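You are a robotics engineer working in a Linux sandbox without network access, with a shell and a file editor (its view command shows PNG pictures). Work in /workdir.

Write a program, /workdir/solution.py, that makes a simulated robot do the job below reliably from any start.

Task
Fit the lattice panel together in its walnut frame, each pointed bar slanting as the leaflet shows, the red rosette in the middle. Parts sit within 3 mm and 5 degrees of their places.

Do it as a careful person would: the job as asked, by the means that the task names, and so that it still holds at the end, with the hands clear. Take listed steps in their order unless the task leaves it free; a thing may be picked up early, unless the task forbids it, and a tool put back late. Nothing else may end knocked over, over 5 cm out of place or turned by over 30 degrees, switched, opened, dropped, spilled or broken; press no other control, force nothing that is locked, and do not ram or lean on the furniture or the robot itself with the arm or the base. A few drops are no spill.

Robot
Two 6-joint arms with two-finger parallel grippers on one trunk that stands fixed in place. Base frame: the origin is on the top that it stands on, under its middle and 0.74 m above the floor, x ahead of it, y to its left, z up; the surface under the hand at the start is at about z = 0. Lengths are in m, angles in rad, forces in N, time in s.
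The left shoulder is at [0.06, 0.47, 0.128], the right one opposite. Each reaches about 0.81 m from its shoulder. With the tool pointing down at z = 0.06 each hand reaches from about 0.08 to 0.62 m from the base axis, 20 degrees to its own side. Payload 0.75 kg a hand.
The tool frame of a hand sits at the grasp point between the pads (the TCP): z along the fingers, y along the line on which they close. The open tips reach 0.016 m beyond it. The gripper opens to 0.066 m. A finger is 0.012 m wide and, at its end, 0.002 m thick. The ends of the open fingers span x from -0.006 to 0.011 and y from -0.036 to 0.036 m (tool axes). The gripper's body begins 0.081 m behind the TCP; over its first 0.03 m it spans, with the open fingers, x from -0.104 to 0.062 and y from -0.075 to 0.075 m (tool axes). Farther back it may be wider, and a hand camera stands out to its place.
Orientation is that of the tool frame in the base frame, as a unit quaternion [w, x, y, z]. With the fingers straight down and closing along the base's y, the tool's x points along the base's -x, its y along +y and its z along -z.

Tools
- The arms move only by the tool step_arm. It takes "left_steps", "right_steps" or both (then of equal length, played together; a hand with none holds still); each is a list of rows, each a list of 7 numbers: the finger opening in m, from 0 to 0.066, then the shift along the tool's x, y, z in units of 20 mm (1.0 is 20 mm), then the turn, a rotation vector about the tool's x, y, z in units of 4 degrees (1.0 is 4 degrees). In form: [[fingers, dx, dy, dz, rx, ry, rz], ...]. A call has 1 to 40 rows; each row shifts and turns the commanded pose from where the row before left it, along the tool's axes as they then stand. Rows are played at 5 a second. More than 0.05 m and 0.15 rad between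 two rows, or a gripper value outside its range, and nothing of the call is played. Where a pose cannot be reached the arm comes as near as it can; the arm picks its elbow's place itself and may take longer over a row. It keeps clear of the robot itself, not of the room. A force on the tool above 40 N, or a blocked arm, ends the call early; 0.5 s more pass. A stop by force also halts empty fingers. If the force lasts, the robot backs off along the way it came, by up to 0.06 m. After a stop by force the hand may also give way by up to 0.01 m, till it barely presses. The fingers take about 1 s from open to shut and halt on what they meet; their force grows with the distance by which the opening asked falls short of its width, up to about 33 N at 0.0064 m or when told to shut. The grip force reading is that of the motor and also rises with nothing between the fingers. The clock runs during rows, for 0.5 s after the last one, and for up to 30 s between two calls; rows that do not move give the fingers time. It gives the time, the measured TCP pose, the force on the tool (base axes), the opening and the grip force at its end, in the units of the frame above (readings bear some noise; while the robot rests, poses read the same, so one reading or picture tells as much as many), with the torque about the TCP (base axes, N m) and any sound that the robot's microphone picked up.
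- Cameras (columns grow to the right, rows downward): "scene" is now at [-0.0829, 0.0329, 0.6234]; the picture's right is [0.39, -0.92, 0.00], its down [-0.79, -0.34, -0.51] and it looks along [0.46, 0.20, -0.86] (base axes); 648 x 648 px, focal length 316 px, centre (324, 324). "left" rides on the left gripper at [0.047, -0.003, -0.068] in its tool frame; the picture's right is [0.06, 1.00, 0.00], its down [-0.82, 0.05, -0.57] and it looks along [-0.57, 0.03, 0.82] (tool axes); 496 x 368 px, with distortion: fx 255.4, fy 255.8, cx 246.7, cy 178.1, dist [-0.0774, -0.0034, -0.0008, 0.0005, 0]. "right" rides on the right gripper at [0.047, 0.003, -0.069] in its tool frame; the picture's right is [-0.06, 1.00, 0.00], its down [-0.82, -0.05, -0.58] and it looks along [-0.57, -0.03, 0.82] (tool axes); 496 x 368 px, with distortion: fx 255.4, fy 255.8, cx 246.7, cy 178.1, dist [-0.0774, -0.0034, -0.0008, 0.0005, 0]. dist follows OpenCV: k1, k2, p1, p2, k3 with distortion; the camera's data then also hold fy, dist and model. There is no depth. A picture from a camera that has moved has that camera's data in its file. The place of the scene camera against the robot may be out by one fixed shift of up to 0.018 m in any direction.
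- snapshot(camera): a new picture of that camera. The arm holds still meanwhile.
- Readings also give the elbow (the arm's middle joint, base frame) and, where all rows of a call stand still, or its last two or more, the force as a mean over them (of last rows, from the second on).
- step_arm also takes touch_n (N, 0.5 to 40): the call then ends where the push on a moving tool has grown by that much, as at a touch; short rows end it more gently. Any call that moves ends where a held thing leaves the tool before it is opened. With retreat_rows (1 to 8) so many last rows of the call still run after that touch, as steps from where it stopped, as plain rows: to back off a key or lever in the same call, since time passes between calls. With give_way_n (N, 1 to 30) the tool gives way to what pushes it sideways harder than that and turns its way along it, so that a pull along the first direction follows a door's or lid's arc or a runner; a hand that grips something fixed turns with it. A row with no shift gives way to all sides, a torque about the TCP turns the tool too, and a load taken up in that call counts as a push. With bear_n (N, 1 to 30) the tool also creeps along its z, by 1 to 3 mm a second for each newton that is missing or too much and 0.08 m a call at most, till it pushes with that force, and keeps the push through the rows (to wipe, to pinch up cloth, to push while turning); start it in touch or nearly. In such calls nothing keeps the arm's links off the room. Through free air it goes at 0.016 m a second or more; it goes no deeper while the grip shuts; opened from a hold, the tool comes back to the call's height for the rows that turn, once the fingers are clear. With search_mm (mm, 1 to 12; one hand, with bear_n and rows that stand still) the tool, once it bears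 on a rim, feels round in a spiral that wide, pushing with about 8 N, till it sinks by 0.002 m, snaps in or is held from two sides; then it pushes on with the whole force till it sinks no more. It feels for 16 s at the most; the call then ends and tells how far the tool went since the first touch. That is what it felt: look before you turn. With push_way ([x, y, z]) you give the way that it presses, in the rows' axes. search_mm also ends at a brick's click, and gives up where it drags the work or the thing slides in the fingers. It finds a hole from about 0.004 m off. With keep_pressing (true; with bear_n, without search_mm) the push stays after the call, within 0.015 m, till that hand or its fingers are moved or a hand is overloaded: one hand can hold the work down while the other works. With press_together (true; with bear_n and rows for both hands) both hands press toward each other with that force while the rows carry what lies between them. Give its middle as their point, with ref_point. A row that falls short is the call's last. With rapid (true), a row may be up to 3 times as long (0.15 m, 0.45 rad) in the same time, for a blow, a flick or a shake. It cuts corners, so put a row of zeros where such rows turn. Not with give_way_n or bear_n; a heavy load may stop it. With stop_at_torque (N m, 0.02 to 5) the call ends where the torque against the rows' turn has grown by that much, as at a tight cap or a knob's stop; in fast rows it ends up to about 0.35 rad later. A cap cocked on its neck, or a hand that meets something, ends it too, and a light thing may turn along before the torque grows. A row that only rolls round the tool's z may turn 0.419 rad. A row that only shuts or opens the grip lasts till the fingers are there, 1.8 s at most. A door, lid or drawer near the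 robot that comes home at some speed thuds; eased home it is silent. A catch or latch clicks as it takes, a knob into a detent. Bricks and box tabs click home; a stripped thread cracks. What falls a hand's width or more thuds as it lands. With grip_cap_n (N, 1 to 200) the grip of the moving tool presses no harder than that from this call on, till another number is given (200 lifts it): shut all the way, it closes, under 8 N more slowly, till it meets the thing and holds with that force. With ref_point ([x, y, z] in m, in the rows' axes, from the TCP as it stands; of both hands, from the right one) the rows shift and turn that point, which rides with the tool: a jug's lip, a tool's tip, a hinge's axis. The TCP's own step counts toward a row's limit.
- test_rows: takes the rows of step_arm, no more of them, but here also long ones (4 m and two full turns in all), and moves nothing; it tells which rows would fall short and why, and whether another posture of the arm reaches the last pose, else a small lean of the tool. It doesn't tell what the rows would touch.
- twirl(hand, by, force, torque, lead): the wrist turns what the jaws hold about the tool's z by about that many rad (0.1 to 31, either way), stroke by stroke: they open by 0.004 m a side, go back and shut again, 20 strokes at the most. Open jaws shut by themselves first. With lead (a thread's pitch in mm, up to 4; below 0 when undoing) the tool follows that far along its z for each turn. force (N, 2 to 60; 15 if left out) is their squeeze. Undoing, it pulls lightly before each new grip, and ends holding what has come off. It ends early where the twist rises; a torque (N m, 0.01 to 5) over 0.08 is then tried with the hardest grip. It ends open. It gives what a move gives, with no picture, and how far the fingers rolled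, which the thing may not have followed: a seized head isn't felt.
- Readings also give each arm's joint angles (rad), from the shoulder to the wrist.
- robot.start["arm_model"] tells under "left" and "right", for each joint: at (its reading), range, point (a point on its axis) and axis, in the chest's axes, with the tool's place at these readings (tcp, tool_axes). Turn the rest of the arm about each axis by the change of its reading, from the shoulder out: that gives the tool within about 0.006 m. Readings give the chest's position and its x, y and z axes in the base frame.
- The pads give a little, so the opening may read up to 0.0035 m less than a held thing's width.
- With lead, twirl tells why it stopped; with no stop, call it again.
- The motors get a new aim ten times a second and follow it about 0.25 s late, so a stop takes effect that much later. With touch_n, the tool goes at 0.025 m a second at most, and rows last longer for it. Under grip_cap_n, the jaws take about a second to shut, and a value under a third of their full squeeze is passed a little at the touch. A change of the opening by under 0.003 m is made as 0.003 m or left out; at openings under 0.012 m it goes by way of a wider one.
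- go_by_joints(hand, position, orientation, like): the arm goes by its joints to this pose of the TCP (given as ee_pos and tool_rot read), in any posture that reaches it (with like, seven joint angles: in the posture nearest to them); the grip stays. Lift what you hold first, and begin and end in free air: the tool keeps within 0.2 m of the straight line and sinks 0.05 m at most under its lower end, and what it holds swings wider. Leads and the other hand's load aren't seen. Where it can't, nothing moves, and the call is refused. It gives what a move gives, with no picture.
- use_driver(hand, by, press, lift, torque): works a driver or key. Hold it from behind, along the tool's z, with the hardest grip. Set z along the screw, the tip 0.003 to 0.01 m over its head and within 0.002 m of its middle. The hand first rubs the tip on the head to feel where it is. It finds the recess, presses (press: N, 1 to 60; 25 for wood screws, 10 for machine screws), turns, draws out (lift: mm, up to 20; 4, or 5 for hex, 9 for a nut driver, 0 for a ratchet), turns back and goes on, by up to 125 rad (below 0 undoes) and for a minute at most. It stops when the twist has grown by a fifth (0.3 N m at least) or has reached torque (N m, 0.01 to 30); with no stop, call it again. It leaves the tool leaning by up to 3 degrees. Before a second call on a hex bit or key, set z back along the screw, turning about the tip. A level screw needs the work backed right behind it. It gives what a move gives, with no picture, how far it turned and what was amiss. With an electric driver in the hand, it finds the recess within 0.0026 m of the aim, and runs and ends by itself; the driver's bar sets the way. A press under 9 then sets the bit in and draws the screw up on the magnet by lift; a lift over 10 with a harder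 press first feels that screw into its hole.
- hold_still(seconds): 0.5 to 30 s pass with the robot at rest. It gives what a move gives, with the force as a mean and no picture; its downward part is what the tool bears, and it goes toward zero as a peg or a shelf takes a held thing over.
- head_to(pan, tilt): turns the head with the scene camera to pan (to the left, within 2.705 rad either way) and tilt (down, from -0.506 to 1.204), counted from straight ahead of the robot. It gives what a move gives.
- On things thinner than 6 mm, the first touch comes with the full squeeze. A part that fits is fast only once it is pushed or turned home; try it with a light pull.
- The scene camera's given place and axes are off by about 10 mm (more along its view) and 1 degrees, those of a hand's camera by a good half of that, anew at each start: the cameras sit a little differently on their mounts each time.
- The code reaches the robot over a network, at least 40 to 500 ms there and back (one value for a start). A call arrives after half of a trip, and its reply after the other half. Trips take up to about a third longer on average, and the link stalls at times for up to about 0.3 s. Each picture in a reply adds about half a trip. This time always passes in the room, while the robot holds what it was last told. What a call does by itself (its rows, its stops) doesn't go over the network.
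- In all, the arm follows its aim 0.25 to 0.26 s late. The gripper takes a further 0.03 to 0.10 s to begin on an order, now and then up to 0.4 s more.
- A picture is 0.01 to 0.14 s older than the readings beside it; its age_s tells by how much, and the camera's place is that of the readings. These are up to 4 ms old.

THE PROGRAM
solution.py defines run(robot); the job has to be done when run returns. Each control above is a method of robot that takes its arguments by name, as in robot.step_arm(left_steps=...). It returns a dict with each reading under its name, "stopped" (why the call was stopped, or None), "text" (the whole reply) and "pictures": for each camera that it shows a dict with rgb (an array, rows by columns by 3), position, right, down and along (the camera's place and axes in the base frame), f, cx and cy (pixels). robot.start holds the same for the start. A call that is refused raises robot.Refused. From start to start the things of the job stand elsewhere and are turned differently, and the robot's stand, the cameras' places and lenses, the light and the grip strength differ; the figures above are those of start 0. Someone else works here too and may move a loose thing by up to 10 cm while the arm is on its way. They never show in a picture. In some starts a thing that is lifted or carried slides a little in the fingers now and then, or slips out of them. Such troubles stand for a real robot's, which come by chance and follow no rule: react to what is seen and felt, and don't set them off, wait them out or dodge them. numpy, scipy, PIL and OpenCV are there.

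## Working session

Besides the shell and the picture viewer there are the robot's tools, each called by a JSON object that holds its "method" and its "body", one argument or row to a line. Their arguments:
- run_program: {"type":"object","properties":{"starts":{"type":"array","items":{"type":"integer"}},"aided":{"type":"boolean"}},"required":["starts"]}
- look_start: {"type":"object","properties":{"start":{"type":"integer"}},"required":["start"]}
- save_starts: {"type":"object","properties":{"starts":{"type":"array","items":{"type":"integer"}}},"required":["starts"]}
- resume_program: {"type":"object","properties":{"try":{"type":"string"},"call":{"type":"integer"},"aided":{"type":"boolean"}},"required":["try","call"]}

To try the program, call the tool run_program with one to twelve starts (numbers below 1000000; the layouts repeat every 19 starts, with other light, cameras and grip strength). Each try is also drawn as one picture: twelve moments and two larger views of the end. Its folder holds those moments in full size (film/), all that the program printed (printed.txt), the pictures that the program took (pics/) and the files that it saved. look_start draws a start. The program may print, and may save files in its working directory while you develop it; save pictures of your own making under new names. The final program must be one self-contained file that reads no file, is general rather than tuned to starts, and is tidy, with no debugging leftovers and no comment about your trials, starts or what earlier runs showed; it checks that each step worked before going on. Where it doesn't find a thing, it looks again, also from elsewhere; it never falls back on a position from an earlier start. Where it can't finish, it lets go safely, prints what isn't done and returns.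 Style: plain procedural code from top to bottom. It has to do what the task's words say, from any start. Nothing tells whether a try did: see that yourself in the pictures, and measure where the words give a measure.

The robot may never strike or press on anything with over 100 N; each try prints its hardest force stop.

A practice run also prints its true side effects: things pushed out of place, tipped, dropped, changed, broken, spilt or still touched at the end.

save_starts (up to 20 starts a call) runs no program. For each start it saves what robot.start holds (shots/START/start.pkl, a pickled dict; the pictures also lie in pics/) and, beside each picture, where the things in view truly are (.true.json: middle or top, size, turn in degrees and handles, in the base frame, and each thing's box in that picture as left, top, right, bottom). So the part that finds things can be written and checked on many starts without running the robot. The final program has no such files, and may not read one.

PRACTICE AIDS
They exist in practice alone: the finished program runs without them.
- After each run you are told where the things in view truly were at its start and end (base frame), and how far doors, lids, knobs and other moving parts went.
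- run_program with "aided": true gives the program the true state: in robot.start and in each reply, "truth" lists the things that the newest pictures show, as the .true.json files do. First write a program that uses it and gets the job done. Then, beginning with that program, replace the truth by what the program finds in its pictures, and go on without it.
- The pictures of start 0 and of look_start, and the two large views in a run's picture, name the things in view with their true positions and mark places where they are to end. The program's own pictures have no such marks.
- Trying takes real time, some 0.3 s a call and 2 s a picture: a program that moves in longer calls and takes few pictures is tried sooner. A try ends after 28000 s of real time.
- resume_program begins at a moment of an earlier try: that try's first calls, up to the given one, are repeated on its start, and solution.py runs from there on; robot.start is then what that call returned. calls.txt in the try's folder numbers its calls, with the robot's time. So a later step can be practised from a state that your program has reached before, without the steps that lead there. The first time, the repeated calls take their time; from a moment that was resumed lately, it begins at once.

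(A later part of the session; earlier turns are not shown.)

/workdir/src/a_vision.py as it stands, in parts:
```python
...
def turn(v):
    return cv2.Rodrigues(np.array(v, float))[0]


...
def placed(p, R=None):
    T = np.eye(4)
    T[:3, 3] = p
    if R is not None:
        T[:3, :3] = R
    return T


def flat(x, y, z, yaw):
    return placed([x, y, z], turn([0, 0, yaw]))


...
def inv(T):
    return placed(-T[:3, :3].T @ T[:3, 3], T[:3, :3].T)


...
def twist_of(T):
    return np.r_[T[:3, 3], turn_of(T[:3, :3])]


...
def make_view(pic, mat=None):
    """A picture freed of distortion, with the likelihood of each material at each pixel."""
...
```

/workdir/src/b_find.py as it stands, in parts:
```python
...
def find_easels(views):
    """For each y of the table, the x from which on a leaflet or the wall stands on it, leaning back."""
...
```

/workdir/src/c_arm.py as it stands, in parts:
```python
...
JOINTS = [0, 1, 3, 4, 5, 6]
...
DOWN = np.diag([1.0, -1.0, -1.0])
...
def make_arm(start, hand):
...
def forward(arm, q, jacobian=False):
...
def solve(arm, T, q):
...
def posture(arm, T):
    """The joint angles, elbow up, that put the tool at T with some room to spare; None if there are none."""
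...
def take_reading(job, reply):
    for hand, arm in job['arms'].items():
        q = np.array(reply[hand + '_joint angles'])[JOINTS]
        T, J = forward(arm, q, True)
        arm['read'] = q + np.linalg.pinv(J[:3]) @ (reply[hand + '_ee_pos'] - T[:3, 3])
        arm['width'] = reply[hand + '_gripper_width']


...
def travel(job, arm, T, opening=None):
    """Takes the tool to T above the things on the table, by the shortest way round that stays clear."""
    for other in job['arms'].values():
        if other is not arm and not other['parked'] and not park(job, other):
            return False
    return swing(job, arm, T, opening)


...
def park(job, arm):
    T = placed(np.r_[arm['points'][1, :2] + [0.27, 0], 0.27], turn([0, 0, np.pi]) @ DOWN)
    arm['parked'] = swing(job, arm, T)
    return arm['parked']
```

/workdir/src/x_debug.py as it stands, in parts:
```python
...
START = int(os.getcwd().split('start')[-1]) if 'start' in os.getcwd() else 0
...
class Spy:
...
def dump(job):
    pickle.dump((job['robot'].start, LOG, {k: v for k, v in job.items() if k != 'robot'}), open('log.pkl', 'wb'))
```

```bash
cd /workdir; cat > t13.py <<'E'
import pickle,numpy as np,collections
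np.set_printoptions(precision=1, suppress=True, linewidth=200)
R=collections.defaultdict(list)
for s in (3,16,8):
    out=pickle.load(open(f'runs/008_start{s}/fine.pkl','rb'))
    for n,name,it,u,read,goal,g in out:
        R[name,it].append(np.r_[g*1e3,(read-goal)*1e3])
        if name=='shoulder': print(s,n,it,g*1e3,(read-goal)*1e3)
for name in ('ilc2','ilc4','fast','degauss','kick','dither'):
    for it in range(6):
        a=np.array(R[name,it]); print(name,it,'xy',np.sort(np.hypot(a[:,0],a[:,1])),'rms',np.sqrt((a**2).mean(0)))
E
python3 t13.py; python3 - <<'E'
import json
print(open('/workdir/start0/pics/000_left.json').read())
E
```

```text
3 0 0 [ 0.8  0.1 -2.   4.  -2.7 -1.1] [-0.   4.5 -0.2 -4.  -1.4 -0. ]
3 0 1 [-0.6  0.5 -3.2  8.2  4.9  0.6] [ 0.   7.2 -0.4  2.   2.6  0. ]
3 0 2 [ 0.4 -0.1 -3.8  6.4  0.2 -0.7] [ 0.1  8.7 -0.7 -2.  -1.9  0. ]
3 1 0 [-1.   1.6  0.   8.4  3.6 -0.9] [ 0.5 -0.3  0.6 -1.8  8.7 -0. ]
3 1 1 [ 0.8 -1.2 -0.4 -5.2 -3.5 -0. ] [ 0.   1.  -0.4  0.  -6.9  0. ]
3 1 2 [ 0.  -0.2 -2.7  1.8  1.3 -0.2] [ 0.2  4.4  1.5  0.1 -3.7 -0. ]
3 2 0 [-0.1 -0.1 -2.1  2.9  2.2 -0.2] [ 0.3  4.8  0.2  0.1 -1.3 -0. ]
3 2 1 [ 0.2 -0.2 -2.3  2.8  1.9  0.1] [-0.1  5.8 -0.5 -0.  -1.8  0. ]
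3 2 2 [-1.3  0.2 -3.1  7.   9.7  1.2] [ 0.4  8.  -1.   4.2  4.3 -0. ]
16 0 0 [-0.6 -0.1 -4.4 -6.8  6.1 -0.5] [ 0.2  9.2  0.5  2.1 -0.7  0. ]
16 0 1 [-0.5 -0.1 -2.9 -4.4  5.6 -1.2] [-0.3  6.3 -0.1  2.9  0.3  0. ]
16 0 2 [ 0.1 -0.4 -2.1 -4.6  1.4  0.2] [-0.2  4.4  0.3 -1.1  0.   0. ]
16 1 0 [ 0.4 -0.4 -2.3 -6.  -0.2  1.1] [ 0.1  5.3  0.  -3.  -0.1 -0. ]
16 1 1 [ 0.5  0.2 -2.1 -3.4 -0.5  0.7] [ 0.   5.4 -0.8 -2.  -1.8 -0. ]
16 1 2 [ 0.2  0.4 -1.7 -0.5  0.2 -0. ] [-0.   3.7  0.4 -0.  -3.6  0. ]
16 2 0 [ 0.6 -0.2 -1.3 -3.2 -2.3 -3.5] [ 0.3  2.9  0.  -3.9 -1.4  5. ]
16 2 1 [ 0.1 -0.  -3.3 -5.4  3.4 -0.1] [-0.2  7.9 -0.9 -0.1 -0.6  0. ]
16 2 2 [-0.1  0.3 -1.8 -1.1  2.9 -0.9] [-0.2  4.2 -0.4  1.9 -1.4  0. ]
8 0 0 [ 0.3  0.3 -1.6 -1.   1.3 -0.9] [-0.6  4.4 -0.1  0.7 -2.7  0. ]
8 0 1 [  0.8  -1.2  -2.9 -11.3   0.1   1.3] [-0.5  8.1 -0.4 -6.2  2.1  1. ]
8 0 2 [-0.4  0.7 -2.   0.   3.3 -1.1] [ 0.3  5.1  0.4  3.2 -3.8 -0. ]
8 1 0 [-0.3 -0.2  0.1 -0.8  2.2 -0.9] [-0.3 -0.1 -0.2  1.9  1.9  0. ]
8 1 1 [-0.3  0.2 -2.  -2.4  2.1 -0.1] [ 0.3  4.3  0.2  1.1 -1.5 -0. ]
8 1 2 [ -0.6  -1.5  -5.2 -15.6   6.1   0. ] [ 0.  11.4  0.3  0.   5.1 -0. ]
8 2 0 [-0.8 -0.8  0.  -3.5  4.5  1.5] [-0.3 -0.1  0.2  1.9  5.3 -2. ]
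8 2 1 [-0.3  0.  -1.8 -2.4  3.8 -0.4] [-0.2  3.9 -0.9  1.9  1.2  0. ]
8 2 2 [ 0.4  0.4 -1.6 -0.2  0.1 -0.2] [-0.2  3.5 -1.  -0.1 -2.3 -0. ]
ilc2 0 xy [1.1 2.  2.1 2.1 2.1 2.2 2.6 3.9 4.1] rms [ 2.3  1.2  4.  13.1  8.3  2.4  2.7 10.5  7.5 13.1  5.7  5.8]
ilc2 1 xy [0.3 0.4 0.4 0.8 0.9 1.  1.2 1.2 1.2] rms [0.5 0.8 0.9 3.3 2.5 2.3 1.6 4.3 7.  2.6 6.  3.3]
ilc2 2 xy [0.2 1.  1.  1.  1.1 1.4 1.4 1.7 1.8] rms [0.9 0.9 1.1 2.9 1.8 1.5 2.7 3.6 5.3 2.3 3.8 3.8]
ilc2 3 xy [0.5 0.8 0.9 0.9 0.9 0.9 1.  1.1 1.1] rms [0.6 0.7 0.8 3.3 2.5 1.6 2.3 2.3 4.2 2.7 4.3 3.8]
ilc2 4 xy [0.3 0.7 0.9 1.1 1.1 1.2 1.3 1.5 2.9] rms [1.2 0.8 1.1 2.9 1.8 2.6 3.1 2.2 4.3 1.9 3.5 4.1]
ilc2 5 xy [0.8 0.8 1.  1.  1.  1.1 1.4 1.6 1.8] rms [0.8 0.9 0.9 2.1 1.3 2.1 1.7 3.6 4.8 1.5 3.1 3. ]
ilc4 0 xy [0.6 2.1 2.3 2.3 2.7 3.  3.1 3.5 4.9] rms [ 2.6  1.3  4.  12.4  8.6  2.3  3.2  9.7  7.4 13.4  4.2  6.1]
ilc4 1 xy [0.3 0.5 0.7 0.8 0.8 0.9 1.8 1.9 2. ] rms [0.8 1.  1.5 6.  2.3 3.1 2.  3.1 2.6 2.8 3.2 3.1]
ilc4 2 xy [0.1 0.4 0.5 0.6 0.6 0.6 0.7 1.3 1.6] rms [0.6 0.6 0.9 3.8 3.9 3.1 2.  4.3 4.8 2.4 5.3 4.2]
ilc4 3 xy [0.4 0.5 0.8 0.8 0.9 1.  1.  1.2 1.4] rms [0.5 0.8 0.7 2.1 1.6 2.4 2.  2.5 3.4 2.  2.2 3.3]
ilc4 4 xy [0.3 0.3 0.5 0.5 0.6 0.6 0.9 1.  1. ] rms [0.4 0.5 1.  2.7 3.7 2.6 2.2 3.1 3.4 3.3 3.8 2.4]
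ilc4 5 xy [0.3 0.4 0.4 0.8 0.9 0.9 0.9 1.2 2. ] rms [0.9 0.4 0.6 2.7 2.1 2.  1.5 3.7 6.5 1.4 5.3 1.9]
fast 0 xy [0.3 1.1 1.3 1.6 1.7 1.9 3.1 3.4 5.1] rms [ 2.4  1.   3.8 12.9  9.4  3.7  4.4 10.8  9.  14.   6.4  9.1]
fast 1 xy [0.4 0.6 0.9 1.4 1.5 1.6 1.8 2.1 4.4] rms [1.8 0.9 1.1 3.3 3.5 2.7 4.7 3.7 7.  3.4 6.8 4.3]
fast 2 xy [0.4 0.7 1.  1.2 1.3 1.8 1.9 2.4 2.6] rms [1.1 1.2 1.2 2.7 2.4 4.3 2.4 6.6 8.5 2.  5.5 4.4]
fast 3 xy [0.6 0.6 0.7 0.9 1.  1.5 1.5 2.  2. ] rms [1.1 0.8 1.3 1.6 2.8 2.7 3.3 3.2 5.7 3.  5.7 4.4]
fast 4 xy [0.7 0.7 0.9 1.  1.5 1.6 2.  2.6 2.8] rms [1.  1.4 0.8 1.7 2.  2.1 2.2 4.3 7.8 2.3 5.  3.2]
fast 5 xy [0.3 0.4 0.5 0.8 1.  1.3 1.5 1.5 2. ] rms [0.8 0.9 1.2 1.7 3.2 2.1 1.9 3.7 6.5 2.6 4.4 3.4]
degauss 0 xy [0.7 0.8 1.3 1.4 1.7 2.2 2.3 2.6 3.5] rms [ 1.4  1.5  4.7 18.2  5.6  2.2  3.1 13.1  7.1 12.9  8.1  6.6]
degauss 1 xy [0.5 0.6 0.6 0.6 0.6 1.4 1.7 1.9 2. ] rms [0.8 1.  1.5 3.8 2.6 2.4 1.7 3.2 4.5 1.9 4.  2.6]
degauss 2 xy [0.8 0.9 1.  1.2 1.2 1.3 1.7 1.9 2. ] rms [0.8 1.1 0.8 2.6 2.6 1.7 1.5 2.7 4.  3.  3.1 2.1]
degauss 3 xy [0.7 0.8 0.8 0.9 1.1 1.4 1.5 1.5 2.2] rms [0.6 1.1 1.  5.3 2.4 3.  1.6 3.  4.2 2.4 5.  3.2]
degauss 4 xy [0.4 0.8 0.9 1.7 1.8 2.  2.1 2.2 3.1] rms [1.  1.5 1.6 4.4 4.1 2.3 2.4 4.  6.1 2.7 4.5 2.9]
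degauss 5 xy [0.8 0.8 1.  1.  1.2 1.2 1.2 2.8 2.8] rms [1.4 0.8 1.2 3.8 2.6 2.9 2.4 2.7 3.9 2.2 1.9 3.6]
kick 0 xy [1.1 1.6 1.6 2.5 2.7 2.9 3.  3.8 3.8] rms [ 2.5  1.1  4.6 13.2  6.9  2.5  4.1 12.6 11.7 12.2  6.3  8. ]
kick 1 xy [0.5 0.8 1.  1.1 1.3 1.7 1.7 1.7 3.2] rms [1.4 0.7 1.  2.5 3.1 2.6 3.5 3.5 4.7 3.  3.2 5. ]
kick 2 xy [0.2 0.5 0.6 1.2 1.3 1.4 1.8 2.9 3. ] rms [1.  1.4 0.8 1.7 2.5 2.4 2.3 4.7 6.3 2.1 3.2 2.9]
kick 3 xy [0.2 0.8 1.  1.1 1.2 1.5 1.6 1.9 2.2] rms [0.9 1.1 0.8 2.3 2.1 2.1 2.9 2.2 3.8 2.1 2.5 4.4]
kick 4 xy [0.4 0.7 1.  1.1 1.2 1.3 1.5 1.6 1.9] rms [0.9 0.9 0.5 1.6 2.5 1.8 2.3 2.4 4.5 2.1 2.3 3.7]
kick 5 xy [0.6 0.7 0.7 0.9 1.8 1.8 1.8 1.8 2.1] rms [0.9 1.2 0.3 3.  1.6 1.9 2.5 2.7 4.2 1.1 3.5 2.7]
dither 0 xy [0.9 1.1 1.4 1.9 1.9 2.2 2.2 2.7 3. ] rms [ 1.5  1.4  4.4 15.   6.2  3.   3.3 11.3  6.2 12.2  6.   6.9]
dither 1 xy [0.7 0.8 0.8 0.9 1.1 1.3 1.8 2.3 2.4] rms [1.  1.1 2.2 4.5 2.4 2.5 2.  5.9 4.6 1.6 3.3 2.8]
dither 2 xy [0.6 0.6 0.8 0.8 1.1 1.3 1.3 1.7 1.7] rms [0.9 0.7 2.1 3.3 2.6 1.8 1.5 3.4 4.8 2.7 3.9 2.7]
dither 3 xy [0.5 0.6 0.8 0.9 1.5 1.5 1.7 2.1 3. ] rms [1.1 1.1 1.3 3.8 2.3 2.6 2.9 1.8 3.1 1.8 5.5 4. ]
dither 4 xy [0.2 0.4 0.7 0.9 1.  1.  2.1 2.2 2.2] rms [0.6 1.2 1.3 5.1 2.3 3.3 1.  1.9 4.6 2.1 5.3 2.6]
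dither 5 xy [0.4 0.4 0.6 0.8 0.8 1.2 1.4 1.4 1.4] rms [0.7 0.7 0.9 2.1 2.9 1.9 1.1 1.5 3.5 2.1 3.5 2.4]
{"position": [0.2951, 0.4165, 0.3577], "right": [-0.0624, 0.998, 0.0058], "down": [0.8271, 0.0484, 0.5599], "along": [0.5586, 0.0397, -0.8285], "f": 255.4, "cx": 246.7, "cy": 178.1, "fy": 255.8, "dist": [-0.0774, -0.0034, -0.0008, 0.0005, 0], "model": "radial", "age_s": 0.024}
```

```bash
cd /workdir; cat > e6.py <<'E'


def raw(job, arm, qs):
    rows = []
    for q in qs:
        aim = forward(arm, q)
        step = twist_of(inv(arm['aim']) @ aim)
        rows.append([float(v) for v in (arm['opening'], *step[:3] / 0.02, *step[3:] / np.radians(4))])
        arm['aim'] = aim
    r = job['robot'].step_arm(**{arm['hand'] + '_steps': rows})
    take_reading(job, r)
    return r


def run(robot):
    robot = Spy(robot)
    job = dict(robot=robot, arms={hand: dict(make_arm(robot.start, hand), sightings=[]) for hand in ('left', 'right')})
    job['easels'] = find_easels([make_view(robot.start['pictures']['scene'])])
    rng = np.random.default_rng(START)
    arm = job['arms']['left' if START % 2 else 'right']
    h = arm['hand']
    side = 1 if START % 2 else -1
    T = flat(0.3, side * 0.05, 0.09, np.pi - side * 0.9) @ placed([0, 0, 0], DOWN)
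    travel(job, arm, T, 0.008)
    u0 = solve(arm, arm['aim'], arm['read'])
    T0 = forward(arm, u0)
    out = []
    def show(tag, r, u):
        q = np.array(r[h + '_joint angles'])[JOINTS]
        out.append('%-8s t=%6.1f u %s q %s pos %s F %s' % (tag, r['time'], (u - u0) * 1e3, (q - u0) * 1e3, (r[h + '_ee_pos'] - T0[:3, 3]) * 1e3, r[h + '_wrist_force']))
    u = u0.copy()
    for j, a in ((1, 0.02), (1, -0.02), (0, 0.015), (0, -0.015), (4, 0.02), (4, -0.02), (2, 0.002), (2, 0.002), (5, 0.002), (5, 0.0002)):
        u = u + np.eye(6)[j] * a
        show('move', raw(job, arm, [u]), u)
        for k in range(2):
            show('hold', robot.hold_still(seconds=0.5), u)
        for k in range(3):
            show('zero', raw(job, arm, [u]), u)
    for n in range(6):
        show('long0', raw(job, arm, [u] * 10), u)
    open('out.txt', 'w').write('\n'.join(out))
    park(job, arm)
E
cat src/a_vision.py src/b_find.py src/c_arm.py src/d_survey.py src/x_debug.py e6.py > solution.py
```

```text
(no output)
```

{"method": "run_program", "body": {
  "starts": [3],
  "aided": true
}}

```text
start 3: the program ran to its end; ended at 87 s after 69 calls; force stops 0; side effects: none; picture: runs/009_start3/film.png
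truly, at the start (base frame, m): walnut lattice frame middle [0.347, -0.002, 0.011], turned -94.0 degrees; notched maple strip middle [0.359, 0.209, 0.009], turned 0.0 degrees; notched maple strip middle [0.355, 0.245, 0.009], turned 7.0 degrees; notched maple strip middle [0.138, 0.027, 0.009], turned -79.0 degrees; notched maple strip middle [0.35, 0.163, 0.009], turned -13.0 degrees; pointed oak bar middle [0.26, -0.198, 0.009], turned -47.0 degrees; pointed oak bar middle [0.052, -0.233, 0.009], turned -47.0 degrees; pointed oak bar middle [0.461, -0.362, 0.009], turned -174.0 degrees; pointed oak bar middle [0.354, -0.303, 0.009], turned -127.0 degrees; pointed oak bar middle [0.257, -0.294, 0.009], turned -119.0 degrees; pointed oak bar middle [0.349, -0.205, 0.009], turned 64.0 degrees; pointed oak bar middle [0.444, -0.247, 0.009], turned 123.0 degrees; pointed oak bar middle [0.21, -0.413, 0.009], turned 30.0 degrees; red rosette middle [0.341, 0.403, 0.013], turned -39.0 degrees; red caul middle [0.305, -0.465, 0.015], turned -90.0 degrees; checkered strip middle [0.305, -0.522, 0.009], turned -90.0 degrees
truly, at the end (base frame, m): walnut lattice frame middle [0.347, -0.002, 0.011], turned -94.0 degrees; notched maple strip middle [0.359, 0.209, 0.009], turned 0.0 degrees; notched maple strip middle [0.355, 0.245, 0.009], turned 7.0 degrees; notched maple strip middle [0.138, 0.027, 0.009], turned -79.0 degrees; notched maple strip middle [0.35, 0.163, 0.009], turned -13.0 degrees; pointed oak bar middle [0.26, -0.198, 0.009], turned -47.0 degrees; pointed oak bar middle [0.052, -0.233, 0.009], turned -47.0 degrees; pointed oak bar middle [0.461, -0.362, 0.009], turned -174.0 degrees; pointed oak bar middle [0.354, -0.303, 0.009], turned -127.0 degrees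; pointed oak bar middle [0.257, -0.294, 0.009], turned -119.0 degrees; pointed oak bar middle [0.349, -0.205, 0.009], turned 64.0 degrees; pointed oak bar middle [0.444, -0.247, 0.009], turned 123.0 degrees; pointed oak bar middle [0.21, -0.413, 0.009], turned 30.0 degrees; red rosette middle [0.341, 0.403, 0.013], turned -39.0 degrees; red caul middle [0.305, -0.465, 0.015], turned -90.0 degrees; checkered strip middle [0.305, -0.522, 0.009], turned -90.0 degrees
```

```bash
cd /workdir; cat runs/009_start3/out.txt
```

```text
move     t=   6.2 u [ 0. 20.  0.  0.  0.  0.] q [  3.9  23.1  10.  -16.6   1.    2.7] pos [ -1.2   4.3 -14.1] F [-4.6, 8.3, -0.7]
hold     t=   7.5 u [ 0. 20.  0.  0.  0.  0.] q [  3.9  23.1  10.  -16.6   3.    2.7] pos [ -1.1   4.2 -14. ] F [-3.9, 6.4, -0.4]
hold     t=   8.7 u [ 0. 20.  0.  0.  0.  0.] q [  3.9  23.1  10.  -16.6   3.    2.7] pos [ -1.    4.1 -14. ] F [-3.2, 8.1, -0.5]
zero     t=   9.6 u [ 0. 20.  0.  0.  0.  0.] q [  3.9  23.1   8.  -16.6   3.    2.7] pos [ -0.9   4.  -14. ] F [-4.2, 5.5, 0.0]
zero     t=  10.6 u [ 0. 20.  0.  0.  0.  0.] q [  3.9  25.1   8.  -16.6   3.    2.7] pos [ -0.8   3.9 -14. ] F [-3.2, 6.8, -0.6]
zero     t=  11.5 u [ 0. 20.  0.  0.  0.  0.] q [  3.9  25.1   8.  -16.6   3.    2.7] pos [ -0.7   3.9 -13.9] F [-2.9, 6.3, -0.9]
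move     t=  12.4 u [0. 0. 0. 0. 0. 0.] q [  3.9  25.1   8.  -18.6  -1.    7.7] pos [  0.1   3.4 -13.9] F [2.8, -4.2, -1.1]
hold     t=  13.6 u [0. 0. 0. 0. 0. 0.] q [  3.9  23.1   8.  -19.6  -1.    7.7] pos [  0.1   3.4 -13.7] F [2.2, -3.8, -2.0]
hold     t=  14.8 u [0. 0. 0. 0. 0. 0.] q [  3.9  23.1   8.  -19.6  -1.    7.7] pos [  0.1   3.4 -13.5] F [1.6, -3.0, -2.6]
zero     t=  15.8 u [0. 0. 0. 0. 0. 0.] q [  3.9  23.1   8.  -19.6  -1.    7.7] pos [  0.3   3.3 -13.3] F [2.6, -3.8, -1.3]
zero     t=  16.7 u [0. 0. 0. 0. 0. 0.] q [  3.9  23.1   8.  -19.6  -1.    7.7] pos [  0.3   3.3 -13.1] F [2.7, -3.1, -2.0]
zero     t=  17.6 u [0. 0. 0. 0. 0. 0.] q [  3.9  23.1   8.  -19.6  -1.    7.7] pos [  0.3   3.3 -12.9] F [2.8, -2.9, -2.1]
move     t=  18.6 u [15.  0.  0.  0.  0.  0.] q [ 14.9  21.1   8.  -18.6  -1.    7.7] pos [ -4.7   0.9 -12.7] F [1.9, -3.2, -2.1]
hold     t=  19.8 u [15.  0.  0.  0.  0.  0.] q [ 14.9  21.1   8.  -18.6  -1.    7.7] pos [ -4.9   0.7 -12.4] F [2.0, -3.0, -1.2]
hold     t=  21.0 u [15.  0.  0.  0.  0.  0.] q [ 14.9  21.1   8.  -18.6  -1.    7.7] pos [ -4.9   0.6 -12.2] F [1.2, -2.2, -1.6]
zero     t=  21.9 u [15.  0.  0.  0.  0.  0.] q [ 16.9  21.1   8.  -16.6  -1.    7.7] pos [ -4.9   0.5 -12.2] F [1.6, -2.7, -2.4]
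zero     t=  22.9 u [15.  0.  0.  0.  0.  0.] q [ 16.9  21.1   8.  -16.6  -1.    7.7] pos [ -4.9   0.4 -12. ] F [2.9, -2.4, -2.0]
zero     t=  23.8 u [15.  0.  0.  0.  0.  0.] q [ 16.9  19.1   6.  -16.6  -1.    7.7] pos [ -4.9   0.4 -11.9] F [1.9, -2.3, -0.7]
move     t=  24.7 u [0. 0. 0. 0. 0. 0.] q [  5.9  19.1   6.  -16.6  -1.    7.7] pos [ -1.1   2.2 -11.6] F [1.5, -4.6, -1.4]
hold     t=  26.0 u [0. 0. 0. 0. 0. 0.] q [  5.9  19.1   6.  -16.6  -1.    7.7] pos [ -0.9   2.3 -11.4] F [1.7, -5.4, -0.8]
hold     t=  27.2 u [0. 0. 0. 0. 0. 0.] q [  5.9  19.1   6.  -14.6  -1.    7.7] pos [ -0.8   2.3 -11.3] F [1.4, -4.1, -0.9]
zero     t=  28.1 u [0. 0. 0. 0. 0. 0.] q [  5.9  19.1   6.  -14.6  -1.    7.7] pos [ -0.8   2.3 -11.2] F [1.8, -4.6, -0.8]
zero     t=  29.0 u [0. 0. 0. 0. 0. 0.] q [  5.9  19.1   8.  -14.6  -1.    7.7] pos [ -0.9   2.2 -11.1] F [2.5, -3.5, -0.5]
zero     t=  30.0 u [0. 0. 0. 0. 0. 0.] q [  5.9  18.1   8.  -14.6  -1.    7.7] pos [ -0.9   2.2 -11. ] F [1.1, -4.0, -1.2]
move     t=  30.9 u [ 0.  0.  0.  0. 20.  0.] q [  5.9  18.1   6.  -16.6  15.    7.7] pos [ -2.4   5.2 -10.9] F [0.7, -1.6, -1.8]
hold     t=  32.1 u [ 0.  0.  0.  0. 20.  0.] q [  5.9  18.1   6.  -16.6  18.    7.7] pos [ -2.3   5.7 -10.7] F [-1.1, 0.1, -1.5]
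hold     t=  33.4 u [ 0.  0.  0.  0. 20.  0.] q [  5.9  18.1   6.  -16.6  18.    7.7] pos [ -2.2   5.6 -10.5] F [-1.4, 0.4, -2.0]
zero     t=  34.3 u [ 0.  0.  0.  0. 20.  0.] q [  5.9  18.1   6.  -16.6  18.    7.7] pos [ -2.1   5.6 -10.3] F [-0.9, 0.9, -1.4]
zero     t=  35.2 u [ 0.  0.  0.  0. 20.  0.] q [  3.9  18.1   6.  -16.6  18.    7.7] pos [ -2.1   5.6 -10.2] F [-0.8, 0.2, -0.5]
zero     t=  36.2 u [ 0.  0.  0.  0. 20.  0.] q [  3.9  18.1   6.  -16.6  18.    7.7] pos [-2.2  5.7 -9.9] F [0.2, 0.4, -1.9]
move     t=  37.1 u [0. 0. 0. 0. 0. 0.] q [  3.9  18.1   4.  -16.6   4.    7.7] pos [-0.6  3.2 -9.9] F [-0.1, -0.1, -0.6]
hold     t=  38.3 u [0. 0. 0. 0. 0. 0.] q [  3.9  18.1   4.  -16.6   3.    7.7] pos [-0.4  3.1 -9.8] F [-0.3, -0.8, -0.9]
hold     t=  39.6 u [0. 0. 0. 0. 0. 0.] q [  3.9  18.1   4.  -16.6   3.    7.7] pos [-0.3  3.  -9.6] F [-1.6, 1.6, -1.5]
zero     t=  40.5 u [0. 0. 0. 0. 0. 0.] q [  3.9  18.1   4.  -16.6   3.    7.7] pos [-0.2  2.9 -9.5] F [-1.6, 1.6, -1.6]
zero     t=  41.4 u [0. 0. 0. 0. 0. 0.] q [  3.9  18.1   4.  -16.6   3.    7.7] pos [-0.1  2.8 -9.4] F [-0.9, 1.4, -1.7]
zero     t=  42.4 u [0. 0. 0. 0. 0. 0.] q [  3.9  18.1   4.  -16.6   3.    7.7] pos [-0.1  2.7 -9.4] F [-0.4, 0.8, 0.0]
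move     t=  43.3 u [0. 0. 2. 0. 0. 0.] q [  3.9  16.1   3.  -16.6   3.    7.7] pos [ 0.   2.6 -9.3] F [-0.9, -1.3, -0.6]
hold     t=  44.5 u [0. 0. 2. 0. 0. 0.] q [  3.9  16.1   3.  -16.6   3.    7.7] pos [ 0.1  2.6 -9.2] F [0.2, -1.3, 0.1]
hold     t=  45.8 u [0. 0. 2. 0. 0. 0.] q [  3.9  16.1   3.  -16.6   3.    7.7] pos [ 0.2  2.6 -9.1] F [0.0, -1.3, -1.1]
zero     t=  46.7 u [0. 0. 2. 0. 0. 0.] q [  3.9  16.1   3.  -16.6   3.    7.7] pos [ 0.3  2.6 -9.1] F [0.7, -1.9, 0.0]
zero     t=  47.6 u [0. 0. 2. 0. 0. 0.] q [  3.9  16.1   3.  -16.6   3.    7.7] pos [ 0.3  2.6 -9. ] F [1.7, -1.9, -0.1]
zero     t=  48.6 u [0. 0. 2. 0. 0. 0.] q [  3.9  16.1   3.  -16.6   3.    7.7] pos [ 0.3  2.6 -9. ] F [1.2, -1.4, 0.4]
move     t=  49.5 u [0. 0. 4. 0. 0. 0.] q [  3.9  16.1   4.  -16.6  -3.    7.7] pos [ 0.7  2.1 -8.9] F [3.1, -5.5, 1.1]
hold     t=  50.7 u [0. 0. 4. 0. 0. 0.] q [  2.9  16.1   4.  -16.6  -3.    6.7] pos [ 0.7  2.3 -9. ] F [2.8, -5.2, -0.3]
hold     t=  51.9 u [0. 0. 4. 0. 0. 0.] q [  2.9  16.1   4.  -16.6  -3.    6.7] pos [ 0.7  2.4 -9. ] F [1.9, -4.2, 1.1]
zero     t=  52.9 u [0. 0. 4. 0. 0. 0.] q [  2.9  16.1   6.  -16.6  -3.    6.7] pos [ 0.7  2.5 -9.1] F [2.8, -4.7, -0.1]
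zero     t=  53.8 u [0. 0. 4. 0. 0. 0.] q [  2.9  16.1   6.  -16.6  -3.    6.7] pos [ 0.7  2.6 -9.1] F [1.1, -5.1, 0.2]
zero     t=  54.7 u [0. 0. 4. 0. 0. 0.] q [  2.9  16.1   6.  -16.6  -3.    6.7] pos [ 0.7  2.6 -9.1] F [1.8, -5.2, -0.4]
move     t=  55.6 u [0. 0. 4. 0. 0. 2.] q [  2.9  16.1   6.  -16.6  -3.    6.7] pos [ 0.8  2.7 -9. ] F [2.0, -4.2, 0.5]
hold     t=  56.9 u [0. 0. 4. 0. 0. 2.] q [  2.9  14.1   6.  -16.6  -3.    6.7] pos [ 0.8  2.8 -9. ] F [2.0, -4.4, 0.5]
hold     t=  58.1 u [0. 0. 4. 0. 0. 2.] q [  2.9  14.1   8.  -16.6  -3.    6.7] pos [ 0.8  2.9 -9. ] F [2.0, -4.3, 0.6]
zero     t=  59.0 u [0. 0. 4. 0. 0. 2.] q [  2.9  14.1   8.  -16.6  -3.    6.7] pos [ 0.9  2.9 -9. ] F [1.8, -3.8, 0.2]
zero     t=  59.9 u [0. 0. 4. 0. 0. 2.] q [  2.9  14.1   8.  -16.6  -3.    6.7] pos [ 0.9  3.  -9. ] F [1.3, -3.3, -0.2]
zero     t=  60.9 u [0. 0. 4. 0. 0. 2.] q [  2.9  14.1   8.  -16.6  -3.    6.7] pos [ 0.9  3.  -9. ] F [1.0, -3.1, 0.3]
move     t=  61.8 u [0.  0.  4.  0.  0.  2.2] q [  2.9  14.1   8.  -16.6  -3.    6.7] pos [ 0.9  3.1 -9. ] F [1.4, -2.5, -0.1]
hold     t=  63.0 u [0.  0.  4.  0.  0.  2.2] q [  2.9  14.1   8.  -16.6  -3.    6.7] pos [ 0.9  3.1 -9. ] F [0.4, -3.4, 1.0]
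hold     t=  64.2 u [0.  0.  4.  0.  0.  2.2] q [  2.9  14.1   8.  -16.6  -3.    6.7] pos [ 0.9  3.2 -9. ] F [0.6, -2.6, -0.3]
zero     t=  65.2 u [0.  0.  4.  0.  0.  2.2] q [  2.9  14.1   8.  -16.6  -3.    6.7] pos [ 0.9  3.2 -9. ] F [0.6, -3.0, -0.5]
zero     t=  66.1 u [0.  0.  4.  0.  0.  2.2] q [  2.9  14.1   8.  -16.6  -3.    6.7] pos [ 1.   3.5 -9.2] F [1.3, -1.9, 0.7]
zero     t=  67.0 u [0.  0.  4.  0.  0.  2.2] q [  2.9  14.1   8.  -16.6  -3.    6.7] pos [ 1.   3.5 -9.2] F [1.6, -2.9, 1.4]
long0    t=  69.7 u [0.  0.  4.  0.  0.  2.2] q [  2.9  14.1  10.  -16.6  -3.    6.7] pos [ 1.   3.6 -9.1] F [0.5, -1.2, -0.2]
long0    t=  72.5 u [0.  0.  4.  0.  0.  2.2] q [  0.9  12.1  10.  -16.6  -3.    6.7] pos [ 1.1  3.6 -9.1] F [0.5, -0.6, -0.2]
long0    t=  75.2 u [0.  0.  4.  0.  0.  2.2] q [  0.9  12.1  10.  -16.6  -3.    6.7] pos [ 1.1  3.7 -9. ] F [-1.1, -1.6, -0.3]
long0    t=  78.0 u [0.  0.  4.  0.  0.  2.2] q [  0.9  12.1  10.  -16.6  -3.    6.7] pos [ 1.1  3.7 -8.9] F [0.5, -1.6, 0.5]
long0    t=  80.7 u [0.  0.  4.  0.  0.  2.2] q [  0.9  12.1  10.  -16.6  -3.    4.7] pos [ 1.2  3.8 -8.9] F [0.7, -1.7, -0.2]
long0    t=  83.4 u [0.  0.  4.  0.  0.  2.2] q [  0.9  12.1  10.  -16.6  -4.    4.7] pos [ 1.2  3.8 -8.8] F [0.7, -1.6, -0.3]
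```

```bash
cd /workdir; cat > e7.py <<'E'


def run(robot):
    robot = Spy(robot)
    job = dict(robot=robot, arms={hand: dict(make_arm(robot.start, hand), sightings=[]) for hand in ('left', 'right')})
    job['easels'] = find_easels([make_view(robot.start['pictures']['scene'])])
    rng = np.random.default_rng(START)
    arm = job['arms']['right']
    park(job, job['arms']['left'])
    travel(job, arm, flat(0.25, -0.2, 0.09, np.pi + 0.9) @ placed([0, 0, 0], DOWN), 0.03)
    out = []
    print(arm['limits'], arm['points'], arm['axes'])
    while len(out) < 220:
        if START % 2:
            r, a = rng.uniform(0.06, 0.19), rng.uniform(-1.7, 0.6)
            p = [r * np.cos(a), r * np.sin(a)]
        else:
            r, a = rng.uniform(0.1, 0.27), rng.uniform(-0.3, 1.8)
            p = arm['points'][1, :2] + [r * np.cos(a), r * np.sin(a)]
        T = flat(*p, rng.choice([0.02, 0.08]), rng.uniform(-np.pi, np.pi)) @ placed([0, 0, 0], turn([0, rng.choice([0, 0, 0, 0.3, -0.3]), 0]) @ DOWN)
        q = posture(arm, T)
        if q is None:
            continue
        aim, rows = arm['aim'], []
        for t in (0.25, 0.5, 0.75, 1):
            nxt = forward(arm, arm['read'] + (q - arm['read']) * t)
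            step = twist_of(inv(aim) @ nxt)
            rows.append([float(v) for v in (0.03, *step[:3] / 0.02, *step[3:] / np.radians(4))])
            aim = nxt
        try:
            r = robot.test_rows(right_steps=rows)
            out.append((T, q, r['text']))
        except robot.Refused as e:
            out.append((T, q, 'refused ' + str(e)))
    pickle.dump((arm, out), open('probe.pkl', 'wb'))
    print('\n' * 50)
E
cat src/a_vision.py src/b_find.py src/c_arm.py src/d_survey.py src/x_debug.py e7.py > solution.py
```

```text
(no output)
```

{"method": "run_program", "body": {
  "starts": [3,16],
  "aided": true
}}

```text
start 3: the program ran to its end; ended at 53 s after 222 calls; force stops 0; side effects: none; picture: runs/010_start3/film.png
truly, at the start (base frame, m): walnut lattice frame middle [0.347, -0.002, 0.011], turned -94.0 degrees; notched maple strip middle [0.359, 0.209, 0.009], turned 0.0 degrees; notched maple strip middle [0.355, 0.245, 0.009], turned 7.0 degrees; notched maple strip middle [0.138, 0.027, 0.009], turned -79.0 degrees; notched maple strip middle [0.35, 0.163, 0.009], turned -13.0 degrees; pointed oak bar middle [0.26, -0.198, 0.009], turned -47.0 degrees; pointed oak bar middle [0.052, -0.233, 0.009], turned -47.0 degrees; pointed oak bar middle [0.461, -0.362, 0.009], turned -174.0 degrees; pointed oak bar middle [0.354, -0.303, 0.009], turned -127.0 degrees; pointed oak bar middle [0.257, -0.294, 0.009], turned -119.0 degrees; pointed oak bar middle [0.349, -0.205, 0.009], turned 64.0 degrees; pointed oak bar middle [0.444, -0.247, 0.009], turned 123.0 degrees; pointed oak bar middle [0.21, -0.413, 0.009], turned 30.0 degrees; red rosette middle [0.341, 0.403, 0.013], turned -39.0 degrees; red caul middle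 [0.305, -0.465, 0.015], turned -90.0 degrees; checkered strip middle [0.305, -0.522, 0.009], turned -90.0 degrees
truly, at the end (base frame, m): walnut lattice frame middle [0.347, -0.002, 0.011], turned -94.0 degrees; notched maple strip middle [0.359, 0.209, 0.009], turned 0.0 degrees; notched maple strip middle [0.355, 0.245, 0.009], turned 7.0 degrees; notched maple strip middle [0.138, 0.027, 0.009], turned -79.0 degrees; notched maple strip middle [0.35, 0.163, 0.009], turned -13.0 degrees; pointed oak bar middle [0.26, -0.198, 0.009], turned -47.0 degrees; pointed oak bar middle [0.052, -0.233, 0.009], turned -47.0 degrees; pointed oak bar middle [0.461, -0.362, 0.009], turned -174.0 degrees; pointed oak bar middle [0.354, -0.303, 0.009], turned -127.0 degrees; pointed oak bar middle [0.257, -0.294, 0.009], turned -119.0 degrees; pointed oak bar middle [0.349, -0.205, 0.009], turned 64.0 degrees; pointed oak bar middle [0.444, -0.247, 0.009], turned 123.0 degrees; pointed oak bar middle [0.21, -0.413, 0.009], turned 30.0 degrees; red rosette middle [0.341, 0.403, 0.013], turned -39.0 degrees; red caul middle [0.305, -0.465, 0.015], turned -90.0 degrees; checkered strip middle [0.305, -0.522, 0.009], turned -90.0 degrees
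[[-3.1  3.1]
 [-1.8  1.2]
 [ 0.   3.1]
 [-3.1  3.1]
 [-1.8  2.2]
 [-3.1  3.1]] [[ 0.1 -0.5  0.1]
 [ 0.1 -0.5  0.1]
 [ 0.  -0.5  0.4]
 [ 0.2 -0.5  0.5]
 [ 0.3 -0.4  0.5]
 [ 0.3 -0.4  0.4]] [[ 0.   0.   1. ]
 [-0.1  1.   0. ]
 [-0.1  1.   0. ]
 [ 1.   0.1  0.1]
 [-0.1  1.  -0. ]
 [-0.  -0.  -1. ]]

start 16: the program ran to its end; ended at 37 s after 222 calls; force stops 0; side effects: none; picture: runs/010_start16/film.png
truly, at the start (base frame, m): walnut lattice frame middle [0.365, 0.039, 0.011], turned 170.0 degrees; notched maple strip middle [0.302, 0.202, 0.009], turned 8.0 degrees; notched maple strip middle [0.458, 0.288, 0.009], turned 16.0 degrees; notched maple strip middle [0.368, 0.399, 0.009], turned -3.0 degrees; notched maple strip middle [0.337, 0.344, 0.009], turned -3.0 degrees; pointed oak bar middle [0.139, -0.258, 0.009], turned 43.0 degrees; pointed oak bar middle [0.424, -0.317, 0.009], turned -121.0 degrees; pointed oak bar middle [0.186, 0.028, 0.009], turned -108.0 degrees; pointed oak bar middle [0.297, -0.214, 0.009], turned 6.0 degrees; pointed oak bar middle [0.247, -0.165, 0.009], turned 177.0 degrees; pointed oak bar middle [0.359, -0.156, 0.009], turned -140.0 degrees; pointed oak bar middle [0.127, -0.024, 0.009], turned 55.0 degrees; pointed oak bar middle [0.317, -0.281, 0.009], turned 34.0 degrees; red rosette middle [0.167, 0.333, 0.013], turned 64.0 degrees; leaflet middle [0.607, 0.026, 0.133], turned -90.0 degrees; red caul middle [0.305, -0.415, 0.015], turned -90.0 degrees
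truly, at the end (base frame, m): walnut lattice frame middle [0.365, 0.039, 0.011], turned 170.0 degrees; notched maple strip middle [0.302, 0.202, 0.009], turned 8.0 degrees; notched maple strip middle [0.458, 0.288, 0.009], turned 16.0 degrees; notched maple strip middle [0.368, 0.399, 0.009], turned -3.0 degrees; notched maple strip middle [0.337, 0.344, 0.009], turned -3.0 degrees; pointed oak bar middle [0.139, -0.258, 0.009], turned 43.0 degrees; pointed oak bar middle [0.424, -0.317, 0.009], turned -121.0 degrees; pointed oak bar middle [0.186, 0.028, 0.009], turned -108.0 degrees; pointed oak bar middle [0.297, -0.214, 0.009], turned 6.0 degrees; pointed oak bar middle [0.247, -0.165, 0.009], turned 177.0 degrees; pointed oak bar middle [0.359, -0.156, 0.009], turned -140.0 degrees; pointed oak bar middle [0.127, -0.024, 0.009], turned 55.0 degrees; pointed oak bar middle [0.317, -0.281, 0.009], turned 34.0 degrees; red rosette middle [0.167, 0.333, 0.013], turned 64.0 degrees; red caul middle [0.305, -0.415, 0.015], turned -90.0 degrees; checkered strip middle [0.305, -0.472, 0.009], turned -90.0 degrees
[[-3.1  3.1]
 [-1.8  1.2]
 [ 0.   3.1]
 [-3.1  3.1]
 [-1.8  2.2]
 [-3.1  3.1]] [[ 0.1 -0.5  0.1]
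 [ 0.1 -0.5  0.1]
 [ 0.1 -0.4  0.4]
 [ 0.2 -0.2  0.5]
 [ 0.3 -0.2  0.5]
 [ 0.3 -0.2  0.4]] [[ 0.   0.   1. ]
 [-0.8  0.6  0. ]
 [-0.8  0.6  0. ]
 [ 0.6  0.8  0.2]
 [-0.8  0.6 -0. ]
 [-0.  -0.  -1. ]]
```

```bash
cd /workdir; cat > t14.py <<'E'
import pickle,sys,re,collections
exec(open('src/a_vision.py').read()+open('src/b_find.py').read()+open('src/c_arm.py').read())
np.set_printoptions(precision=3, suppress=True, linewidth=200)
im=np.full((700,1400,3),255,np.uint8)
for k,s in enumerate((3,16)):
    arm,out=pickle.load(open(f'runs/010_start{s}/probe.pkl','rb'))
    print(arm['limits'].T)
    C=collections.Counter(re.sub(r'[\d.]+','#',t)[:260] for T,q,t in out)
    for t,n in C.most_common(8): print(n,repr(t))
    c=np.zeros(2) if s==3 else arm['points'][1,:2]
    for T,q,t in out:
        bad='row 4' in t or 'rows' in t and 'short' in t and '4' in t
        p=inv(T)[:3]@np.r_[c,T[2,3]+0.1,1]   # obstacle axis in tool frame
        col=(0,0,255) if bad else (0,160,0) if 'short' not in t else (255,0,0)
        u,v=int(350+700*k+p[0]*1300),int(350+p[1]*1300)
        cv2.circle(im,(u,v),5 if T[2,3]<0.05 else 3,col,-1 if abs(T[2,2])>0.99 else 1)
    for r in (0.05,0.1,0.15,0.2): cv2.circle(im,(350+700*k,350),int(r*1300),(180,180,180),1)
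cv2.imwrite('v/probe.png',im)
E
python3 t14.py
```

```text
[[-3.054 -1.815  0.035 -3.054 -1.833 -3.054]
 [ 3.054  1.222  3.107  3.054  2.199  3.054]]
62 "right hand would fall short: row #, # (row #: the arm would meet the robot's body; short by # m and # rad; no clear posture reaches the last pose from here)"
34 "right hand would fall short: row # (row #: the arm would meet the robot's body; short by # m and # rad; no clear posture reaches the last pose from here; it does with the tool turned by [-#, #, #] rad about the base axes)"
29 "right hand would fall short: row #, # (row #: the arm would meet the robot's body; short by # m and # rad; no clear posture reaches the last pose from here; it does with the tool turned by [#, #, #] rad about the base axes)"
25 "right hand would fall short: row # (row #: the arm would meet the robot's body; short by # m and # rad; no clear posture reaches the last pose from here; it does with the tool turned by [#, #, #] rad about the base axes)"
21 'every row is in reach'
20 "right hand would fall short: row #, # (row #: the arm would meet the robot's body; short by # m and # rad; no clear posture reaches the last pose from here; it does with the tool turned by [-#, #, #] rad about the base axes)"
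14 "right hand would fall short: row #, #, # (row #: the arm would meet the robot's body; short by # m and # rad; no clear posture reaches the last pose from here)"
5 "right hand would fall short: row # (row #: the arm would meet the robot's body; short by # m and # rad; no clear posture reaches the last pose from here; it does with the tool turned by [#, #, -#] rad about the base axes)"
[[-3.054 -1.815  0.035 -3.054 -1.833 -3.054]
 [ 3.054  1.222  3.107  3.054  2.199  3.054]]
129 'every row is in reach'
23 "right hand would fall short: row # (row #: the arm would meet the robot's body; short by # m and # rad; no clear posture reaches the last pose from here)"
21 "right hand would fall short: row # (row #: the arm would meet the robot's body; short by # m and # rad; no clear posture reaches the last pose from here; it does with the tool turned by [-#, #, #] rad about the base axes)"
12 "right hand would fall short: row #, # (row #: the arm would meet the robot's body; short by # m and # rad; no clear posture reaches the last pose from here; it does with the tool turned by [-#, #, #] rad about the base axes)"
12 "right hand would fall short: row #, # (row #: the arm would meet the robot's body; short by # m and # rad; no clear posture reaches the last pose from here; it does with the tool turned by [#, #, #] rad about the base axes)"
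5 "right hand would fall short: row #, # (row #: the arm would meet the robot's body; short by # m and # rad; no clear posture reaches the last pose from here)"
3 "right hand would fall short: row #, #, # (row #: the arm would meet the robot's body; short by # m and # rad; no clear posture reaches the last pose from here; it does with the tool turned by [#, #, #] rad about the base axes)"
3 "right hand would fall short: row # (row #: the arm would meet the robot's body; short by # m and # rad; no clear posture reaches the last pose from here; it does with the tool turned by [-#, #, -#] rad about the base axes)"
```

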